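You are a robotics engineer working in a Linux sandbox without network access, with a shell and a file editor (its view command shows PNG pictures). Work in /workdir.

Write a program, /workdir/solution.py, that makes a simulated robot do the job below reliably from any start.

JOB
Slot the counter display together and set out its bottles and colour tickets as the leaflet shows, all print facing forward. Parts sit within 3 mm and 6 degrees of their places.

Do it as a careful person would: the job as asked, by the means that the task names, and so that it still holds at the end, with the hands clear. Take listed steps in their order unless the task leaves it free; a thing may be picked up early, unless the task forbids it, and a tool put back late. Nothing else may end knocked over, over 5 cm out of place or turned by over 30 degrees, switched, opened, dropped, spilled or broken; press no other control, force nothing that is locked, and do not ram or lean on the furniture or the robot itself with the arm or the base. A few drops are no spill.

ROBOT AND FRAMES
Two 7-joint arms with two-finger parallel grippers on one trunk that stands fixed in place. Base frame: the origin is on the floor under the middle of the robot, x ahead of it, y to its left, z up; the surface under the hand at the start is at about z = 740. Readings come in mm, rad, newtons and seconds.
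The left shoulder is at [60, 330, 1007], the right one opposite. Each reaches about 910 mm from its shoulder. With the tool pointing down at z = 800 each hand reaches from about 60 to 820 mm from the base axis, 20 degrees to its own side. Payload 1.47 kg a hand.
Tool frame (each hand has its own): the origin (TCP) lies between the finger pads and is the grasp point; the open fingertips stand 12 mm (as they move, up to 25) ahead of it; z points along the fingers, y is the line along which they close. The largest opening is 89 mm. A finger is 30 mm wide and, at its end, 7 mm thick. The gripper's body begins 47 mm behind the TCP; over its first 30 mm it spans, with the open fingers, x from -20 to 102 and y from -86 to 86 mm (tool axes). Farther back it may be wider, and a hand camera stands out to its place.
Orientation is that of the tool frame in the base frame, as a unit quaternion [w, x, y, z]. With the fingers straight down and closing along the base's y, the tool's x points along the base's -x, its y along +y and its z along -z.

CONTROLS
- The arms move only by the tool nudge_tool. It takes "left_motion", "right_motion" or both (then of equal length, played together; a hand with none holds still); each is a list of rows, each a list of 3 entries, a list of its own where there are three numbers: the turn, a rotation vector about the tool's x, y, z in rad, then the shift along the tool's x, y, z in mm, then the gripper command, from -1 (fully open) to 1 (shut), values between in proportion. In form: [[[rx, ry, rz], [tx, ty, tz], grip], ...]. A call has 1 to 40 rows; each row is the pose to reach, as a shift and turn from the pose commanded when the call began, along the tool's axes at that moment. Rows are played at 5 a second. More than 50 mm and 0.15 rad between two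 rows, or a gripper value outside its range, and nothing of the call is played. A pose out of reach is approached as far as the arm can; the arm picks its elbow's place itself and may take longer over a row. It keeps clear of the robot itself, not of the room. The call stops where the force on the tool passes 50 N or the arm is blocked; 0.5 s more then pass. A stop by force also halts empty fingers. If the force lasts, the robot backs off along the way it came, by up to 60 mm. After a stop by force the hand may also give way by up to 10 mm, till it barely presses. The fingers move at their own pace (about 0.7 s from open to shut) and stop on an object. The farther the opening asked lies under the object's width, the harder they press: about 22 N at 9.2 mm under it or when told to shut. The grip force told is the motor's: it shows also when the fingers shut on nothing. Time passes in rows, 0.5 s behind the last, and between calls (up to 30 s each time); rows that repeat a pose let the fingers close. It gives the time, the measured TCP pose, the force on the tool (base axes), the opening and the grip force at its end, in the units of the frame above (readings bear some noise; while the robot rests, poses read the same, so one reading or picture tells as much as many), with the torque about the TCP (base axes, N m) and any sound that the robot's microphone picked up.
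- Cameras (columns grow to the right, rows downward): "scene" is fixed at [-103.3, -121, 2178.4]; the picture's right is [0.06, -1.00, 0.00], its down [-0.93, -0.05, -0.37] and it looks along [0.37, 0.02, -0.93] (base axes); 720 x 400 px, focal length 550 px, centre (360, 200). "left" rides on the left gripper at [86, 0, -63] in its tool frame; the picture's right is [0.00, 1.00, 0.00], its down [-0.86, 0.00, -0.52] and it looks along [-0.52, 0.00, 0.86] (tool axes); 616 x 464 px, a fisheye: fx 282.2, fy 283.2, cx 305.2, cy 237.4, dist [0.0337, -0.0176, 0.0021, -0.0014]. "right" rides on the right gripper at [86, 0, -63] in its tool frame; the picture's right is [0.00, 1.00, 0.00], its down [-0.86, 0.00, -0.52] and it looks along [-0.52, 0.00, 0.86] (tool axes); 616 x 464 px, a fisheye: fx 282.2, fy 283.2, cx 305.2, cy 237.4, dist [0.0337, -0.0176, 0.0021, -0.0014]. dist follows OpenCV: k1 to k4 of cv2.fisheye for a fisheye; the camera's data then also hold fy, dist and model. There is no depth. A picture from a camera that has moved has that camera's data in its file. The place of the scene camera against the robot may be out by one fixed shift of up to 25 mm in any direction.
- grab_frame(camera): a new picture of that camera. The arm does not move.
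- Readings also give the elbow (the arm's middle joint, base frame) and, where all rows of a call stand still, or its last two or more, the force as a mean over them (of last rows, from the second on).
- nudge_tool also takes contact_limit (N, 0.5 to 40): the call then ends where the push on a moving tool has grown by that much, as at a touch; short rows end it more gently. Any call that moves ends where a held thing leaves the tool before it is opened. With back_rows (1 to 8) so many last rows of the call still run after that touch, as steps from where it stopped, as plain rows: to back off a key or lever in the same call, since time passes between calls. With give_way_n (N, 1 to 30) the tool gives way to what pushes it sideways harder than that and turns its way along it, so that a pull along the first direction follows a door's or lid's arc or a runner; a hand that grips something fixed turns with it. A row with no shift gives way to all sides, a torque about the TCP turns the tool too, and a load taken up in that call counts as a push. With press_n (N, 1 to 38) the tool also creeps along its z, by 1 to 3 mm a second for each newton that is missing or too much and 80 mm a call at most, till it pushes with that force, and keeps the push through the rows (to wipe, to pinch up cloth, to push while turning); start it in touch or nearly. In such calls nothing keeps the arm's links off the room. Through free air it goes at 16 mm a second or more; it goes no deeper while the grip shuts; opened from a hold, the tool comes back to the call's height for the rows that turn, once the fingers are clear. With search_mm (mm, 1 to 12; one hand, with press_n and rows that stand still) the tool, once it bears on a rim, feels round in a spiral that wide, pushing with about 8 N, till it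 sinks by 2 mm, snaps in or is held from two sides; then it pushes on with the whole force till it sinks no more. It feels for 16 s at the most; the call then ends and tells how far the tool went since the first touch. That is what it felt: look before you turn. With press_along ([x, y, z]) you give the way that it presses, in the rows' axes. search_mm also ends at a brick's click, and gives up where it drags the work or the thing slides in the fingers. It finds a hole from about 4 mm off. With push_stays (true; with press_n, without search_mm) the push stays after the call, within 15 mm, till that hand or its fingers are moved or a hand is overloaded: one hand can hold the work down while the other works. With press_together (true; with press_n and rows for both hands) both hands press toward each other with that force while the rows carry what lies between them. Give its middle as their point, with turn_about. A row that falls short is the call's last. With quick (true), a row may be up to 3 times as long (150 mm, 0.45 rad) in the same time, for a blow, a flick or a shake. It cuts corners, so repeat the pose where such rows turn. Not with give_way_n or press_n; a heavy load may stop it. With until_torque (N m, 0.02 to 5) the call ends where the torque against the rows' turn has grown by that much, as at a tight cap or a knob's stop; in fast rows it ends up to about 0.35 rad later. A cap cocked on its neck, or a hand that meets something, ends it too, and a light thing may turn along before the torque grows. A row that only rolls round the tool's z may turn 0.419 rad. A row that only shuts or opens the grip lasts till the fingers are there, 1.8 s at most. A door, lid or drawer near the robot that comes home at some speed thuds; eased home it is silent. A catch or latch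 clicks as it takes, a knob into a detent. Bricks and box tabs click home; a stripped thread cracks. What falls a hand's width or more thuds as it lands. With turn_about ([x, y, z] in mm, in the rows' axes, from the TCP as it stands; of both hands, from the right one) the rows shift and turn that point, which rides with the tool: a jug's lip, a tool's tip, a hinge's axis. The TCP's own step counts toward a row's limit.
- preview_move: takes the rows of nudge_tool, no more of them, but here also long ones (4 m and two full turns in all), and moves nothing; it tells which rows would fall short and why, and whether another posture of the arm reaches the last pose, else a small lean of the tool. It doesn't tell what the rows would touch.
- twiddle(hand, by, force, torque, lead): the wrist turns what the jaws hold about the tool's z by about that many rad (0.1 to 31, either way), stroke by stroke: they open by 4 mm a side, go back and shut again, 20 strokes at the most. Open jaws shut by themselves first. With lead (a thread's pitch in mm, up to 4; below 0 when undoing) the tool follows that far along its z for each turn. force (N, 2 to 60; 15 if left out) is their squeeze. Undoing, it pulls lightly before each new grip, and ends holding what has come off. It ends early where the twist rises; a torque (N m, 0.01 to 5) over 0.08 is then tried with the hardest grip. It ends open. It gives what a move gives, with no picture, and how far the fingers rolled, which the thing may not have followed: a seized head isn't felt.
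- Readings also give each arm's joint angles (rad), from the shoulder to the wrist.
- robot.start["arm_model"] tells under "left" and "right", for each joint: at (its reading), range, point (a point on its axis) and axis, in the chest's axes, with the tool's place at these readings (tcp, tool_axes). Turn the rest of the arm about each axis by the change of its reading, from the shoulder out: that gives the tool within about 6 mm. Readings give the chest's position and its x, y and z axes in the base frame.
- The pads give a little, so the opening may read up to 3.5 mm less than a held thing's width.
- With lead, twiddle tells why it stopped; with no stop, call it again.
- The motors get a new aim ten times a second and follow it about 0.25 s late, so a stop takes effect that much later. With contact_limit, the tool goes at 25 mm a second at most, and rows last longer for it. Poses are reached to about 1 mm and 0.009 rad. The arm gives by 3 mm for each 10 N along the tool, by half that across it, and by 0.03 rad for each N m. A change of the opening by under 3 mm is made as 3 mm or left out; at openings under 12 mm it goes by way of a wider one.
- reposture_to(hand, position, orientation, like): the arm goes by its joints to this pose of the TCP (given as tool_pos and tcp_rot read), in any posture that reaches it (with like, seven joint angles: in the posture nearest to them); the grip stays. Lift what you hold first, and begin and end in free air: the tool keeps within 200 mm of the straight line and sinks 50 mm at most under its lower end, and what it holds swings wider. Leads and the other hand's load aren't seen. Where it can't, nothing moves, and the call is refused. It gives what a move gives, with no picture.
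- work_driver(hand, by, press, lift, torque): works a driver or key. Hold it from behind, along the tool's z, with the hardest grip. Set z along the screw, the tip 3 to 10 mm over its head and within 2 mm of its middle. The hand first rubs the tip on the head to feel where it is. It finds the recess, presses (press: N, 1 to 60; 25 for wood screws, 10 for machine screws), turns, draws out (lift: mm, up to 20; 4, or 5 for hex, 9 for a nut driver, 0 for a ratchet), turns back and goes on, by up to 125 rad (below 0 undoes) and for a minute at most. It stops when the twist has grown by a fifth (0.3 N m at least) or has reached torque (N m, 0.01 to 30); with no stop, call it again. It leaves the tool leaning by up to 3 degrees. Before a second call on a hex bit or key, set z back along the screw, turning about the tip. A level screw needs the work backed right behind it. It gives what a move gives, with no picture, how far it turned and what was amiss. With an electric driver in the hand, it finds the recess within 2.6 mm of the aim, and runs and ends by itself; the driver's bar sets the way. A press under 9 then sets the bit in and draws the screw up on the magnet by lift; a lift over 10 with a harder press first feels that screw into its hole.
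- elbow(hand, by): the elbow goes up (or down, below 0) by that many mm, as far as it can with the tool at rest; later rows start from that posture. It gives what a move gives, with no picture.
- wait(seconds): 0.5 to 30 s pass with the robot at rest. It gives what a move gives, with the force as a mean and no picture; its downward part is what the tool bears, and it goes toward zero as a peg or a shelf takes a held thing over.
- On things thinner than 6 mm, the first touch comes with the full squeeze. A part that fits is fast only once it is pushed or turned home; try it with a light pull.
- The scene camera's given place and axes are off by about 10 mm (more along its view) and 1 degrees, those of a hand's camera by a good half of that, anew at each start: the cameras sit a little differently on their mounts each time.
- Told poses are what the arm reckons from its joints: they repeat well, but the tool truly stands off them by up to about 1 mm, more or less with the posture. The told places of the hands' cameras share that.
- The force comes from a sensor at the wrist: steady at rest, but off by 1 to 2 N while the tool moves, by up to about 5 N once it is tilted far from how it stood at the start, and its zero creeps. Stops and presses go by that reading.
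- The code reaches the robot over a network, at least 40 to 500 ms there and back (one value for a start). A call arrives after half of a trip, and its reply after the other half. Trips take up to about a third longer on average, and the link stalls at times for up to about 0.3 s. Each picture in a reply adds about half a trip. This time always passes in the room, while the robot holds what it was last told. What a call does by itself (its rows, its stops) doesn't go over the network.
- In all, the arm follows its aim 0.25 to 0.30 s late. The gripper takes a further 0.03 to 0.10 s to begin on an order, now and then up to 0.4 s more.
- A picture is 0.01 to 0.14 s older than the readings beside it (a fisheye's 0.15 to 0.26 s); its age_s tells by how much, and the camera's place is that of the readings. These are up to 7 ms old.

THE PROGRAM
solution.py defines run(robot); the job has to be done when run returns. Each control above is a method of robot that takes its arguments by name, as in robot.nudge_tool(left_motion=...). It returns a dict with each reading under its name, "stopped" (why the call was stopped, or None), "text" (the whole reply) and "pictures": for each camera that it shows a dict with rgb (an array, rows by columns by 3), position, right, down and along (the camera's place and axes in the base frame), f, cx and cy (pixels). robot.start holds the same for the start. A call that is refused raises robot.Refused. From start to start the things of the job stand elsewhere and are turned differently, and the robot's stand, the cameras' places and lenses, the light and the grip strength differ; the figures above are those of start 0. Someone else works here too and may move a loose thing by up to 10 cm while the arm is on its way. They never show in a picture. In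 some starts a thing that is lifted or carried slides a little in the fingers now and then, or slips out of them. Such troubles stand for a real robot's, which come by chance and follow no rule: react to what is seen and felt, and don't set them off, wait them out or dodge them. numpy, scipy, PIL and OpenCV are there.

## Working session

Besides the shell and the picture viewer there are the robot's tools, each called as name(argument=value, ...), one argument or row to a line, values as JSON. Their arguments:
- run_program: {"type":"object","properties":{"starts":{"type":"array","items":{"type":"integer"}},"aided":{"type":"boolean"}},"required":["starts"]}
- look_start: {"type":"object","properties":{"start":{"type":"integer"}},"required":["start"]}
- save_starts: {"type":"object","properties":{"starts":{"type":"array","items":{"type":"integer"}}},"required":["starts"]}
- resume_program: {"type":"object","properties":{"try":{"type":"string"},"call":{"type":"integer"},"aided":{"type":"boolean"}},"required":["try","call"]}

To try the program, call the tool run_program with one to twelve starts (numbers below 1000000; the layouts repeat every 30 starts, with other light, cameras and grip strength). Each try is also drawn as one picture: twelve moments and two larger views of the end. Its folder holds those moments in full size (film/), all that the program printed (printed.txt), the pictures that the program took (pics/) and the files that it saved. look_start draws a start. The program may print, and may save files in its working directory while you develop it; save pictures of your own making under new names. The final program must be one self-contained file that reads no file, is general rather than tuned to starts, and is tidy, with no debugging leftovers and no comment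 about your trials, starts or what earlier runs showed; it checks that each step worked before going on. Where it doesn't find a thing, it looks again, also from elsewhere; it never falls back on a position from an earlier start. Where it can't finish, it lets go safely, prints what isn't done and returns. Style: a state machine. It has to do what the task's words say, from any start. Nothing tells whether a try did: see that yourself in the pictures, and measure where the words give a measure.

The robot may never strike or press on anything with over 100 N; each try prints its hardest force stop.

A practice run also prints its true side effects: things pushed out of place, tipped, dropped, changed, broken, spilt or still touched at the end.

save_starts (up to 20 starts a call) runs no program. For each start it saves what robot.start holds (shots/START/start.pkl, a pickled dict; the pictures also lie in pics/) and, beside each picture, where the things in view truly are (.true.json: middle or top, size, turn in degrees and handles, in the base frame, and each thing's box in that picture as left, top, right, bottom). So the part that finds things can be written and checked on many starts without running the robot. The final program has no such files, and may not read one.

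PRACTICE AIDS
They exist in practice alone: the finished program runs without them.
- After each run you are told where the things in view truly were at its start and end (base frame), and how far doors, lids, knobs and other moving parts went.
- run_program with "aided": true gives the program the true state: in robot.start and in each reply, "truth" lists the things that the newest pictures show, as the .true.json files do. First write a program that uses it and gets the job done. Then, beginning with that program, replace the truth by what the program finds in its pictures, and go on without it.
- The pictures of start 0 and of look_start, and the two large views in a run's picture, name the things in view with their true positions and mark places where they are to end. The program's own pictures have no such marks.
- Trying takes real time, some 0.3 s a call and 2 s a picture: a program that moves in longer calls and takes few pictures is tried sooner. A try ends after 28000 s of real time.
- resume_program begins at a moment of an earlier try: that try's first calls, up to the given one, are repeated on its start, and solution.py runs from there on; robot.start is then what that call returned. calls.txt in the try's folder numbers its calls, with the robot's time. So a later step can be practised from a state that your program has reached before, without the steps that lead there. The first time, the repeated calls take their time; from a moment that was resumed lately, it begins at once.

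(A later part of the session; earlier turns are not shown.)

```bash
cd /workdir; ls; ls src w; wc -l src/*.py
```

```text
__pycache__
pics
runs
shots
solution.py
src
src_016
src_017
src_018
src_019
src_020
src_021
start0
w
src:
a_geometry.py
b_vision.py
build.py
c_arm.py
d_plan.py
dev.py
e_job.py
resume.py

w:
a.png
all.sh
b.png
b1.py
b10.py
b2.py
b3.py
b4.py
b5.py
b6.py
b7.py
b8.py
b9.py
bench.py
c1.py
c2.py
c3.py
c4.py
c5.py
cal0.npy
cal0.py
dbg.py
dbg2.py
e1.py
e2.py
e3.py
ed.py
fall.py
gm.py
h1.py
h2.py
h_collect.py
h_drop.py
h_live.py
lg.sh
lib0.py
mk.sh
o1.txt
o2.txt
off.py
p1.py
p2.py
p3.py
p4.py
q.py
q2.py
sheet0.png
sheet1.png
sheet2.png
sim.py
sim2.py
sim3.py
sw.py
t1.py
t2.py
t3.py
t4.py
t5.py
t6.py
t7.py
t8.py
tr.py
two.sh
v.py
v1.py
v1_0.pkl
v1_1.pkl
v2.py
vis0.py
z1.py
z2.py
z3.py
z4.py
   334 src/a_geometry.py
   354 src/b_vision.py
     8 src/build.py
   341 src/c_arm.py
   315 src/d_plan.py
    94 src/dev.py
   878 src/e_job.py
    18 src/resume.py
  2342 total
```

```bash
cd /workdir; cat src/a_geometry.py src/c_arm.py
```

```text
"""Builds the counter display and sets out its bottles and tickets, in the leaflet's order.

The hand cameras are calibrated on the display's base. Every part is found by fitting its outline
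to pictures, carried by one hand while the other watches, felt into its place and checked again.
Lengths are in mm, poses are 4 x 4 matrices, and a part's origin is the middle of its foot.
"""
import functools
import itertools

import cv2
import numpy as np
from scipy.ndimage import distance_transform_edt
from scipy.spatial.transform import Rotation


# ---------------------------------------------------------------- poses and boxes

UP = np.array([0., 0, 1])


def frame(place=(0, 0, 0), axes=np.eye(3)):
    pose = np.eye(4)
    pose[:3, :3], pose[:3, 3] = axes, place
    return pose


def shift(x, y, z):
    return frame((x, y, z))


def turn(axis, degrees):
    a, b = {'x': (1, 2), 'y': (2, 0), 'z': (0, 1)}[axis]
    pose = np.eye(4)
    pose[a, a] = pose[b, b] = np.cos(np.radians(degrees))
    pose[b, a] = np.sin(np.radians(degrees))
    pose[a, b] = -pose[b, a]
    return pose


def inverse(pose):
    return np.linalg.inv(pose)


def carried(pose, points):
    return np.asarray(points, float) @ pose[:3, :3].T + pose[:3, 3]


def screw(step):
    """The pose for a shift and a rotation vector."""
    return frame(step[:3], Rotation.from_rotvec(step[3:]).as_matrix())


def unscrew(pose):
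    return np.r_[pose[:3, 3], Rotation.from_matrix(pose[:3, :3]).as_rotvec()]


def apart(a, b):
    """Distance and angle (degrees) between two poses."""
    cosine = ((a[:3, :3] * b[:3, :3]).sum() - 1) / 2
    return np.linalg.norm(a[:3, 3] - b[:3, 3]), np.degrees(np.arccos(np.clip(cosine, -1, 1)))


def raised(pose, height, way=UP):
    return frame(way * height) @ pose


def backed(pose, distance):
    return pose @ shift(0, 0, -distance)


def heading(pose):
    """Turn about the vertical in degrees, told by the pose's y axis."""
    return np.degrees(np.arctan2(-pose[0, 1], pose[1, 1]))


def wrapped(degrees):
    return (degrees + 180) % 360 - 180


def unit(vectors):
    return vectors / (np.linalg.norm(vectors, axis=-1, keepdims=True) + 1e-9)


def dot(a, b):
    return (a * b).sum(-1, keepdims=True)


def square_to(axis, vectors):
    """The direction of what is left of the vectors without their part along the axis."""
    return unit(vectors - axis * dot(vectors, axis))


def ramp(value, zero, one):
    return np.clip((value - zero) / (one - zero), 0, 1)


SIDES = np.array([frame(axes=axes) for axes in Rotation.create_group('O').as_matrix().round()])


def blocks(*spans):
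    """Boxes from (x0, x1, y0, y1, z0, z1); each is five rows: middle, three axes, half sizes."""
    spans = np.array(spans, float).reshape(-1, 3, 2)
    boxes = np.zeros((len(spans), 5, 3))
    boxes[:, 0], boxes[:, 1:4], boxes[:, 4] = spans.mean(2), np.eye(3), abs(spans[..., 1] - spans[..., 0]) / 2
    return boxes


def bar(start, end, side, width, depth):
    """A box round a line, with its width toward side; it overhangs both ends by half its depth."""
    along = unit(end - start)
    side = square_to(along, side)
    half = np.linalg.norm(end - start) / 2 + depth / 2, width / 2, depth / 2
    return np.array([[(start + end) / 2, along, side, np.cross(along, side), half]])


def placed(pose, boxes):
    moved = boxes.copy()
    moved[:, :4] = boxes[:, :4] @ pose[:3, :3].T
    moved[:, 0] += pose[:3, 3]
    return moved


def grown(boxes, by):
    larger = boxes.copy()
    larger[:, 4] = np.maximum(boxes[:, 4] + by, .1)
    return larger


def joined(*groups):
    return np.concatenate([np.zeros((0, 5, 3)), *groups])


def extents(boxes):
    return (abs(boxes[:, 1:4]) * boxes[:, 4, :, None]).sum(1)


def inside(points, boxes):
    local = np.einsum('pbk,bik->pbi', points[:, None] - boxes[:, 0], boxes[:, 1:4])
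    return (abs(local) <= boxes[:, 4]).all(2).any(1)


def clearance(these, those, enough=30.):
    """A lower bound of the gap between two sets of boxes, by separating axes."""
    rough = abs(these[:, None, 0] - those[:, 0]) - extents(these)[:, None] - extents(those)
    i, j = np.nonzero(rough.max(2) < enough)
    if not len(i):
        return enough
    a, b = these[i], those[j]
    axes = np.concatenate([a[:, 1:4], b[:, 1:4], unit(np.cross(a[:, 1:4, None], b[:, None, 1:4])).reshape(-1, 9, 3)], 1)
    gap = abs(axes @ (a[:, 0] - b[:, 0])[..., None])
    for box in (a, b):
        gap -= abs(axes @ box[:, 1:4].transpose(0, 2, 1)) @ box[:, 4, :, None]
    return min(enough, float(gap.max(1).min()))


def hidden(eye, points, boxes):
    """Which of the points have a box between them and the eye."""
    covered = np.zeros(len(points), bool)
    offset, rays = boxes[:, 0] - eye, points - eye
    distance, radius = np.linalg.norm(offset, axis=1), np.linalg.norm(boxes[:, 4], axis=1)
    cone = np.where(distance > radius, np.sqrt(np.maximum(distance ** 2 - radius ** 2, 0)), -np.inf)
    i, j = np.nonzero(unit(rays) @ offset.T >= cone)
    origin = np.einsum('bik,bk->bi', boxes[:, 1:4], -offset)[j]
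    ray = np.einsum('nik,nk->ni', boxes[j, 1:4], rays[i]) + 1e-9
    near, far = (-np.sign(ray) * boxes[j, 4] - origin) / ray, (np.sign(ray) * boxes[j, 4] - origin) / ray
    covered[i[np.maximum(near.max(1), 0) < np.minimum(far.min(1), 1)]] = True
    return covered


# ---------------------------------------------------------------- the kit

class Shape:
    """Boxes that stand for a part's body, and wires that give its outline from any side.

    A wire is a point of an edge, its direction, the normals of the faces beside it, the radius it
    is rounded with, and the part's colour there.
    """

    def __init__(self, boxes, wires, slack=.3):
        self.boxes, self.core = boxes, grown(boxes, -slack)
        self.points, self.along, self.one, self.other, self.radius, self.colours = map(np.array, zip(*wires))
        self.height = (boxes[:, 0, 2] + extents(boxes)[:, 2]).max()
        self.middle = np.average(boxes[:, 0], axis=0, weights=boxes[:, 4].prod(1))
        self.weight = 8e-5 * boxes[:, 4].prod(1).sum()
        self.half = (abs(boxes[:, 0] - (0, 0, self.height / 2)) + extents(boxes)).max(0)

    def outline(self, eye, some=slice(None)):
        """Outline points, outward normals, and which of them count for an eye in the part's frame."""
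        one, other = self.one[some], self.other[some]
        normal = unit(np.cross(self.along[some], self.points[some] - eye[..., None, :]))
        normal *= np.where((normal * (one + other)).sum(-1) < 0, -1, 1)[..., None]
        counts = ((normal * one).sum(-1) >= -.01) & ((normal * other).sum(-1) >= -.01)
        return self.points[some] + normal * self.radius[some, None], normal, counts


def spread(half, pitch):
    count = max(1, round(2 * half / pitch))
    return (np.arange(count) + .5) / count * 2 * half - half


def box_wires(boxes, colour, pitch, margin=0.):
    wires, axes = [], np.eye(3)
    for box, k, s, t in itertools.product(boxes, range(3), (-1, 1), (-1, 1)):
        one, other = s * axes[k - 1], t * axes[k - 2]
        if box[4, k] > margin + 1:
            points = box[0] + (one + other) * box[4] + spread(box[4, k] - margin, pitch)[:, None] * axes[k]
            buried = inside(points + .2 * (one - other), boxes) | inside(points + .2 * (other - one), boxes)
            wires += [(point, axes[k], one, other, 0, colour) for point in points[~buried]]
    return wires


def slot_wires(middle, half, colour):
    wires, axes = [], np.eye(3)
    for k, s in itertools.product(range(2), (-1, 1)):
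        out = s * axes[k]
        wires += [(middle - out * half[k] + t * axes[1 - k], axes[1 - k], out, out, 0, colour)
                  for t in spread(half[1 - k] - .5, 6)]
    return wires


def compass(count):
    """Level directions all round, each with the one square to it."""
    return [turn('z', 360 * k / count)[:3, :2].T for k in range(count)]


def ring_wires(radius, height, rounding, up, colour):
    return [(out * (radius - rounding) + [0, 0, height - up * rounding], along, out, (0, 0, up), rounding, colour)
            for out, along in compass(28)]


SIDE, COLUMNS = 112., (78., 26., -26., -78.)
PANEL_X, TICKET_X, MARK_X, TICKET_DEPTH = 9., -84., -90.5, 12.
MAT_Z, TABLE_Z = -18., -26.
CAP_RADIUS, CAP_HEIGHT, POCKET_DEPTH = 13.2, 18.5, 8.
POCKET_RADIUS = {'cream': 17., 'gold': 19.5}
ORDER = ('amber', 'blue', 'white', 'black')


def base_shape(columns=COLUMNS):
    boxes = blocks((-95, 95, -132, 132, MAT_Z, 0))
    wires = [w for w in box_wires(boxes, 'white', 8) if w[0][2] == 0]
    for y in (SIDE, -SIDE):
        wires += slot_wires(np.array([PANEL_X, y, 0]), (45.4, 3.4), 'white')
    for y in columns:
        wires += slot_wires(np.array([TICKET_X, y, 0]), (2, 17.5), 'white')
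    return Shape(boxes, wires)


def panel_shape():
    steps = [(-80, 46), (-72.4, 30), (-67.6, 46), (-44.5, 64), (-30.5, 46), (-22.9, 30), (-18.1, 46), (-8, 82),
             (15.5, 100), (29.5, 82), (37.1, 66), (41.9, 82), (53, 142), (64.1, 113), (68.9, 142), (80, 0)]
    boxes = blocks((-45, 45, -3, 3, 0, 12), *[(a, b, -3, 3, 12, top) for (a, top), (b, _) in zip(steps, steps[1:])])
    return Shape(boxes, box_wires(boxes, 'teal', 6))


def strip_shape(height, colour):
    ends = [(-2, 2, s * a, s * b, foot, height) for s in (-1, 1) for a, b, foot in ((108.5, 115.5, 16), (115.5, 124, 0))]
    boxes = blocks((-2, 2, -108.5, 108.5, 0, height), *ends)
    return Shape(boxes, box_wires(boxes, colour, 6))


def tier_shape(colour):
    boxes = blocks((-25, 25, -124, 124, 0, 12))
    slots = [w for y in (SIDE, -SIDE) for z in (0, 12) for w in slot_wires(np.array([0, y, z]), (7.4, 3.4), colour)]
    pockets = [((0, y, 12) - out * POCKET_RADIUS[colour], along, out, out, 0, colour)
               for y in COLUMNS for out, along in compass(14)]
    return Shape(boxes, box_wires(boxes, colour, 8) + slots + pockets)


def bottle_shape(radius, height, colour):
    cap, neck, none = 'black' if colour == 'black' else 'white', height - CAP_HEIGHT, np.zeros(3)
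    wires = (ring_wires(radius, 0, 4, -1, colour) + ring_wires(radius, neck - 2, 7, 1, colour)
             + ring_wires(CAP_RADIUS, neck, .5, -1, cap) + ring_wires(CAP_RADIUS, height, 1, 1, cap))
    for s in (-1, 1):
        wires += [((0, 0, z), (0, 0, s), none, none, radius, colour) for z in np.arange(6, neck - 9, 5)]
        wires += [((0, 0, z), (0, 0, s), none, none, CAP_RADIUS, cap) for z in np.arange(neck + 2, height - 1, 3)]
    slabs = blocks(*[(-.92 * r, .92 * r, -.53 * r, .53 * r, foot, top)
                     for r, foot, top in ((radius, 0, neck - 4), (CAP_RADIUS, neck - 4, height))])
    return Shape(joined(*[placed(turn('z', angle), slabs) for angle in (0, 60, 120)]), wires, slack=2.5)


def ticket_shape(colour):
    boxes = blocks((-1.5, 1.5, -17, 17, 0, 32))
    return Shape(boxes, box_wires(boxes, colour, 2.5, margin=2.5))


# The work place, from the base's top as it is first found: where the holders are, and what must not be touched.
PANEL_HOLDERS = [shift(19.5, y, MAT_Z) for y in (-170, -216)]
STRIP_HOLDERS = [shift(x, 290, MAT_Z) for x in (-18.4, 19.6, 57.6, 95.6)]
TICKET_HOLDERS = [shift(-160.4, y, MAT_Z) for y in (96, 32, -32, -96)]
DISPLAY = blocks((-95, 95, -132, 132, 0, 250))
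MAT = blocks((-224, 123, -440, 432, TABLE_Z, MAT_Z))
TABLE = blocks((-247, 450, -678, 680, TABLE_Z - 30, TABLE_Z))
WALL = blocks((-1200, 700, -900, -692, -700, 900))
LEAFLET = placed(shift(145, -390, TABLE_Z) @ turn('y', 30), blocks((-5, 90, -275, 275, 0, 310)))
CLOTH = blocks((110, 400, 380, 680, TABLE_Z, 60))
HOLDERS = joined(
    *[placed(at, blocks((x - 8, x + 8, s * 3.5, s * 9.5, 0, 10))) for at in PANEL_HOLDERS for x in (-32, 32) for s in (-1, 1)],
    *[placed(at, blocks((s * 2.5, s * 8.5, y - 8, y + 8, 0, 10))) for at in STRIP_HOLDERS for y in (-80, 80) for s in (-1, 1)],
    *[placed(at, blocks((s * 2, s * 8, -13, 13, 0, 10))) for at in TICKET_HOLDERS for s in (-1, 1)])


class Thing:
    """A part: its pose (None while it is not found), and where it stands in the job.

    A part is vouched for when it has been missed, and then found again in the same place.
    It is astray from when it is found as it fell until it has been set down again.
    lettering is the height, half length and half size of the line printed on its front.
    """

    def __init__(self, name, kind, shape, colour, diameter=0., lettering=None):
        self.name, self.kind, self.shape, self.colour, self.diameter = name, kind, shape, colour, diameter
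        self.lettering, self.pose, self.last_pose = lettering, None, None
        self.done, self.given_up, self.vouched, self.astray = False, False, False, False

    def lose(self):
        self.pose, self.last_pose, self.done, self.astray = None, self.pose, False, False

    def last_place(self):
        return carried(self.last_pose, self.shape.middle)

    def lies(self):
        return self.pose[2, 2] < .7

    def boxes(self):
        return placed(self.pose, self.shape.boxes)

    def middle(self):
        return carried(self.pose, self.shape.middle)

    def turned(self, *turns):
        """Its pose after each of the turns about its own centre."""
        centre = shift(0, 0, self.shape.height / 2)
        return [self.pose @ centre @ rotation @ inverse(centre) for rotation in turns]


# ---------------------------------------------------------------- the arms

class Trouble(Exception):
    """A step did not work as planned."""


DOWN = frame(axes=np.diag([-1., 1, -1]))
CAMERA_PLACE = np.array([86., 0, -63])
UPPER_ARM, FOREARM, STRETCH_LIMIT, ELBOW_PLAY = 297.7, 351.2, 645., 55.
TRAVEL_GAP, TRAVEL_STEP, SAG = 12., 32., 24.
PALM = blocks((-22, 35, -54, 54, -80, -46), (-37, 37, -50, 50, -150, -80), (-58, -33, -25, 25, -118, -80),
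              (73, 112, -14, 14, -97, -62), (35, 112, -12, 12, -160, -90), (-46, 46, -56, 46, -305, -150))


def attitude(yaw, lean=0.):
    """The tool pointing down, leaning about its closing axis (above 0 lifts the camera) and turned."""
    return turn('z', yaw) @ turn('y', lean) @ DOWN


def tip_length(opening):
    return np.sqrt(55 ** 2 - (opening / 2 - 9) ** 2) - 29.9


def hand_boxes(opening):
    """The hand in the tool's frame; the first four boxes are the fingers' ends."""
    half, tip = opening / 2, tip_length(opening)
    swing = np.arcsin((half - 9) / 55) + np.radians(28)
    wide, high = 36.5 + 51 * np.sin(swing), 51 * np.cos(swing) - 91
    parts = [(15, half, half + 7, tip - 12, tip), (16, half, half + 12.5, tip - 38, tip - 12),
             (10, half + 2, half + 22, tip - 52, tip - 38), (16, half + 4, half + 33, -76, tip - 52),
             (8, 20, (half + 33 + wide) / 2, -80, (tip - 54 + high + 9) / 2), (8, 20, wide, -95, high + 8)]
    return joined(blocks(*[(-x, x, s * a, s * b, c, d) for x, a, b, c, d in parts for s in (-1, 1)]), PALM)


def line(start, end, step, spin=None):
    """Evenly spaced poses after start up to end; spin is the turn about the vertical on the way."""
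    spin = wrapped(heading(end) - heading(start)) if spin is None else spin
< truncated lines 374-429 >
... """The arm with its elbow on top: the tool's root, the wrist, the elbow, and the forearm's two axes."""
        tool = pose[..., :3, 2]
        cuff = pose[..., :3, 3] - 247 * tool
        forearm = unit(cuff - self.shoulder) + [0, 0, .3]
        for _ in range(5):
            wrist = cuff - 76 * square_to(tool, forearm)
            along = unit(wrist - self.shoulder)
            span, up = dot(wrist - self.shoulder, along), square_to(along, np.array([0, 0, 1]))
            ahead = (span ** 2 + UPPER_ARM ** 2 - FOREARM ** 2) / (2 * span)
            height = np.sqrt(np.maximum(UPPER_ARM ** 2 - ahead ** 2, 0))
            slope = np.arctan2(height, span - ahead) + .2225
            forearm = along * np.cos(slope) - up * np.sin(slope)
        return cuff, wrist, self.shoulder + along * ahead + up * height, forearm, -along * np.sin(slope) - up * np.cos(slope)

    def posture(self, pose):
        """The arm's stretch, and the wrist's twist, bend and roll; the roll cannot pass 0 or 360 degrees."""
        cuff, wrist, _, forearm, under = self.joints(pose)
        x, y, z = (pose[..., :3, k] for k in range(3))
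        twist, bend = (np.arccos(np.clip(cosine, -1, 1)) for cosine in (dot(square_to(forearm, z), under), dot(forearm, z)))
        roll = np.arctan2(dot(wrist - cuff, y), dot(wrist - cuff, x)) % (2 * np.pi)
        return np.linalg.norm(wrist - self.shoulder, axis=-1), *(np.degrees(angle[..., 0]) for angle in (twist, bend, roll))

    def off_limits(self, pose):
        """Whether the hand would be too near the trunk or over the shoulder, or where it has lately been stopped."""
        place = pose[..., :3, 3]
        cuff = place - 247 * pose[..., :3, 2]
        near = (place[..., 0] < 200) | (cuff[..., 0] < 130) | (np.linalg.norm((cuff - self.shoulder)[..., :2], axis=-1) < 140)
        return near | (np.linalg.norm(place[..., None, :] - np.reshape(self.snags, (-1, 3)), axis=-1) < 20).any(-1)

    def strain(self, pose):
        """How awkward a pose is; infinite where the arm cannot take it."""
        stretch, twist, bend, roll = self.posture(pose)
        slack = 180 - abs(roll - 180)
        possible = (stretch > 160) & (stretch < STRETCH_LIMIT) & (twist < 85) & (bend > 10) & (slack > 14) & ~self.off_limits(pose)
        excesses = (stretch - 612) / 16, (260 - stretch) / 40, (twist - 45) / 20, (30 - bend) / 10, (40 - slack) / 14
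        return np.where(possible, (np.maximum(excesses, 0) ** 2).sum(0), np.inf)[()]

    def effort(self, pose):
        """The strain, and more where the tool is turned far from pointing down or the wrist is folded back."""
        excesses = (pose[..., 2, 2] + .55) / .22, (abs(pose[..., 2, 1]) - .4) / .3, (self.posture(pose)[2] - 90) / 10
        return self.strain(pose) + (np.maximum(excesses, 0) ** 2).sum(0) + np.where(pose[..., 2, 2] > -.05, np.inf, 0)

    def bearing(self, point):
        return np.degrees(np.arctan2(point[1] - self.shoulder[1], point[0] - self.shoulder[0]))

    def eased(self, pose):
        """The pose, tilted toward the shoulder if that brings it into reach."""
        toward = self.bearing(pose[:3, 3])
        for degrees in (0, 2, 4, 7, 10, 14, 18):
            tilted = frame(pose[:3, 3]) @ turn('z', toward) @ turn('y', -degrees) @ turn('z', -toward) @ frame(axes=pose[:3, :3])
            if self.posture(tilted)[0] < STRETCH_LIMIT - 3:
                return tilted
        return pose

    def links(self, tool, wrist, elbow, play=0.):
        """Boxes round the wrist, the forearm, the upper arm, and the elbow's housing, which stands out to the side."""
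        cuff, out = tool[:3, 3] - 247 * tool[:3, 2], self.side * unit(np.cross(elbow - self.shoulder, wrist - self.shoulder))
        hinge, housing = self.side * unit(np.cross(tool[:3, 2], cuff - wrist)), elbow + out * (68 + play / 2)
        return joined(bar(cuff, wrist, hinge, 140, 92), bar(wrist + 24 * hinge, elbow + 24 * hinge, hinge, 156, 95),
                      bar(elbow, self.shoulder, out, 130 + 2 * play, 110), bar(housing, housing + .2 * (wrist - elbow), out, 136 + play, 96))

    def links_at(self, angles):
        tool, points, _ = self.chain(angles)
        return self.links(tool, points[4], points[3])

    def boxes(self, pose=None, opening=None):
        """The hand and arm as they stand, or as they would stand at a pose."""
        links = self.links_at(self.angles) if pose is None else self.links(pose, *self.joints(pose)[1:3], ELBOW_PLAY / 2)
        return joined(placed(self.pose if pose is None else pose, hand_boxes(self.read('opening') if opening is None else opening)), links)

    def gap(self, pose, obstacles, opening=None, some=slice(None)):
        """The room that the arm, or some of its boxes, would have at a pose; a load may hang lower by its sag."""
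        load = [placed(raised(pose, -sag) @ inverse(self.grip), self.load.shape.boxes) for sag in (0, self.sag)] if self.load else []
        return clearance(joined(self.boxes(pose, opening)[some], *load), obstacles)

    def go(self, goal, obstacles, opening=None):
        """Goes to the goal if there is a clear way, and tells whether there was."""
        legs = self.route(goal, obstacles, max(self.read('opening'), opening or 0))
        if legs:
            self.asked_opening = opening or self.asked_opening
            self.follow(legs, obstacles)
        return bool(legs)

    def route(self, goal, obstacles, opening):
        """Legs of poses that lead to the goal clear of the obstacles, or None."""
        start = self.pose
        _, twist, bend, roll = self.posture(start)
        most_twist, least_bend, least_slack = max(92, twist + 3), min(8, bend - 2), min(12, 178 - abs(roll - 180))

        def gap(pose):
            return self.gap(pose, obstacles, opening)

        def leg(first, last, step=TRAVEL_STEP):
            """The straight way between two poses; it may be as tight as they are only near them."""
            spin = wrapped(heading(last) - heading(first))
            spin += 360 * round((self.posture(last)[3] - self.posture(first)[3] - spin) / 360)
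            poses = line(first, last, step, spin)
            stretch, twist, bend, roll = self.posture(np.array(poses))
            possible = (stretch > 155) & (stretch < STRETCH_LIMIT + 3) & (twist < most_twist) & (bend > least_bend)
            possible[1:] &= ~self.off_limits(np.array(poses))[1:]
            if not possible.all() or abs(roll - 180).max() > 180 - least_slack or abs(np.diff(roll)).max(initial=0) > 30:
                return None
            before, after = gap(first) - 2, gap(last) - 2
            clear = all(gap(pose) >= min(TRAVEL_GAP, before + k, after + len(poses) - k) for k, pose in enumerate(poses[:-1]))
            return poses if clear else None

        def exits(pose):
            """Chains of ever higher poses that lead away from a pose."""
            chains = [[pose]]
            for height in (30, 35, 40, 45, 50, 60):
                last = chains[-1][-1]
                higher = max((self.eased(shift(-back, 0, height) @ last) for back in (0, 12)), key=lambda pose: min(gap(pose), 16))
                if gap(higher) < min(TRAVEL_GAP, gap(last) - 1) or not leg(last, higher):
                    break
                chains.append(chains[-1] + [higher])
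            return chains

        def stitched(up, vias, down):
            stops = [up[-1], *vias, down[-1]]
            rise, fall = ([pose for a, b in zip(chain, chain[1:]) for pose in line(a, b, 20)] for chain in (up, down[::-1]))
            return [poses for poses in (rise, *map(leg, stops, stops[1:]), fall) if poses]

        ups, downs = ([chain for chain in chains if gap(chain[-1]) >= TRAVEL_GAP] or chains[-1:] for chains in map(exits, (start, goal)))
        pairs = sorted(itertools.product(ups, downs), key=lambda pair: len(pair[0] + pair[1]) + abs(pair[0][-1][2, 3] - pair[1][-1][2, 3]) / 60)
        for up, down in pairs[:16] + pairs[16:][-1:]:
            if leg(up[-1], down[-1]):
                return stitched(up, [], down)
        chance, outward, inward = np.random.default_rng(0), *([(chain, []) for chain in chains[::-2]] for chains in (ups, downs))
        for count in range(120):
            place = chance.dirichlet((1, 1, 1)) @ np.array([start, goal, self.rest])[:, :3, 3] + chance.normal(0, 30 + count, 3)
            via = frame((*place[:2], chance.uniform(930, 1200))) @ attitude(self.bearing(place) + chance.uniform(40, 320))
            if self.strain(via) < 3 and gap(via) >= TRAVEL_GAP:
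                out = next(((up, vias + [via]) for up, vias in outward[:7] if leg((up + vias)[-1], via)), None)
                back = next(((down, [via] + vias) for down, vias in inward[:7] if leg(via, (vias + down[-1:])[0])), None)
                if out and back:
                    return stitched(out[0], out[1] + back[1][1:], back[0])
                outward, inward = outward + [out] * bool(out), inward + [back] * bool(back)
        return None

    def play(self, poses, **options):
        """Sends poses as rows. Returns why the arm stopped early, or None."""
        while poses:
            origin = self.pose
            if apart(origin, frame(axes=self.asked_axes))[1] < .7:
                origin[:3, :3] = self.asked_axes
            rows = [unscrew(inverse(origin) @ pose) for pose in poses[:40]]
            rows = list(itertools.takewhile(lambda row: np.linalg.norm(row[3:]) < 1.9, rows))
            command = float(np.clip(1 - 2 * self.asked_opening / 89, -1, 1))
            motion = [[row[3:].tolist(), row[:3].tolist(), command] for row in rows]
            stopped = self.link.call('nudge_tool', **{f'{self.name}_motion': motion}, **options)['stopped']
            self.asked_axes = (self.pose if stopped else poses[len(rows) - 1])[:3, :3]
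            if self.load:
                self.load.pose = self.pose @ inverse(self.grip)
                if not self.holds():
                    raise Trouble(f'the {self.load.name} left the fingers')
            if stopped:
                return stopped
            distance, angle = apart(self.pose, poses[len(rows) - 1])
            if distance > 10 or angle > 2.5:
                return 'it fell short'
            poses = poses[len(rows):]
        return None

    def holds(self):
        return self.read('opening') > max(1.5, self.width - 6)

    def chain(self, angles):
        """The tool's pose, and a point and the axis of each joint, at some joint angles."""
        pose, points, axes = self.chest, [], []
        for point, axis, angle in zip(self.model['point'], self.model['axis'], angles - self.model['at']):
            points.append(carried(pose, point))
            axes.append(pose[:3, :3] @ axis)
            pose = pose @ frame(point) @ screw(np.r_[0, 0, 0, axis * angle]) @ frame(-point)
        return pose @ frame(self.model['tcp'], self.model['tool_axes'].T), np.array(points), np.array(axes)

    def nearer(self, angles, goal, free=np.ones(7)):
        """The least change of the free joints that brings the tool to the goal, to first order."""
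        pose, points, axes = self.chain(angles)
        miss = np.r_[(goal - pose)[:3, 3] / 300, unscrew(goal @ inverse(pose))[3:]]
        change = np.linalg.pinv(np.hstack([np.cross(axes, pose[:3, 3] - points) / 300, axes]) * free[:, None], .003).T @ miss
        return angles + change / max(1, abs(change).max() / .4)

    def swing(self, angles):
        """How far the elbow has left its place on top; at 1 it has used up its play."""
        pose, points, _ = self.chain(angles)
        return max(np.linalg.norm(self.joints(pose)[2] - points[3]) / ELBOW_PLAY, abs(angles[2]))

    def playable(self, poses, obstacles):
        """How many of the poses the arm can pass before its elbow swings out too far, or toward an obstacle."""
        angles = self.angles
        most, least = max(.85, self.swing(angles) + .2), min(15, clearance(self.links_at(angles)[1:], obstacles) - 1)
        for count, pose in enumerate(poses):
            angles = self.nearer(self.nearer(angles, pose), pose)
            if self.swing(angles) > most or clearance(self.links_at(angles)[1:], obstacles) < least:
                return count
        return len(poses)

    def raise_elbow(self, obstacles):
        """Brings the elbow back on top, with the tool kept still if it has little room."""
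        if self.gap(self.pose, obstacles, some=slice(-3)) > 25:
            self.straighten(self.aim)
        else:
            self.link.call('elbow', hand=self.name, by=300)

    def follow(self, legs, obstacles):
        """Plays legs through free air, stopping to raise the elbow where it would swing out."""
        for poses in legs:
            while poses:
                count = self.playable(poses, obstacles)
                if count < len(poses) and self.swing(self.angles) > (.5 if count else .2):
                    self.raise_elbow(obstacles)
                    count = self.playable(poses, obstacles)
                stopped = self.play(poses[:max(count, 1)])
                if stopped:
                    reached = np.argmin([apart(pose, self.pose)[0] for pose in poses])
                    self.snags.append(poses[min(reached + 1, len(poses) - 1)][:3, 3])
                    raise Trouble(f'the {self.name} arm did not get through: {stopped}')
                poses = poses[max(count, 1):]
        if self.swing(self.angles) > .3 and abs(self.angles[6]) > 2.6:
            self.raise_elbow(obstacles)

    def feel(self, goal, force, step=2.):
        """Moves gently toward the goal. Returns whether something was met."""
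        return self.play(line(self.pose, goal, step), contact_limit=force) is not None

    def settle(self, goal):
        """Goes to the goal with a fading wobble, which keeps the wrist's joints from sticking short of it."""
        wobble = [goal @ screw(np.r_[0, 0, 0, .6 * size, .6 * size, size]) for size in (.024, -.018, .013, -.009, .006, -.003, 0)]
        if self.play(line(self.pose, goal, 10) + wobble):
            raise Trouble(f'the {self.name} hand met something')

    def set_fingers(self, opening, pose=None):
        self.asked_opening = opening
        self.play([self.aim if pose is None else pose] * 4)

    def straighten(self, pose):
        """Goes to a pose in free air by the joints, so that the elbow ends up on top."""
        _, _, bend, roll = self.posture(pose)
        like = np.radians([-self.side * self.bearing(self.joints(pose)[1]), -15, 0, 115, 0, bend, self.side * (roll - 180)])
        for _ in range(14):
            like = self.nearer(like, pose, np.arange(7) != 2)
        x, y, z, w = Rotation.from_matrix(pose[:3, :3]).as_quat().tolist()
        try:
            self.link.call('reposture_to', hand=self.name, position=pose[:3, 3].tolist(), orientation=[w, x, y, z], like=like.tolist())
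        except Trouble:
            self.link.call('elbow', hand=self.name, by=300)
        self.asked_axes = self.pose[:3, :3]
```

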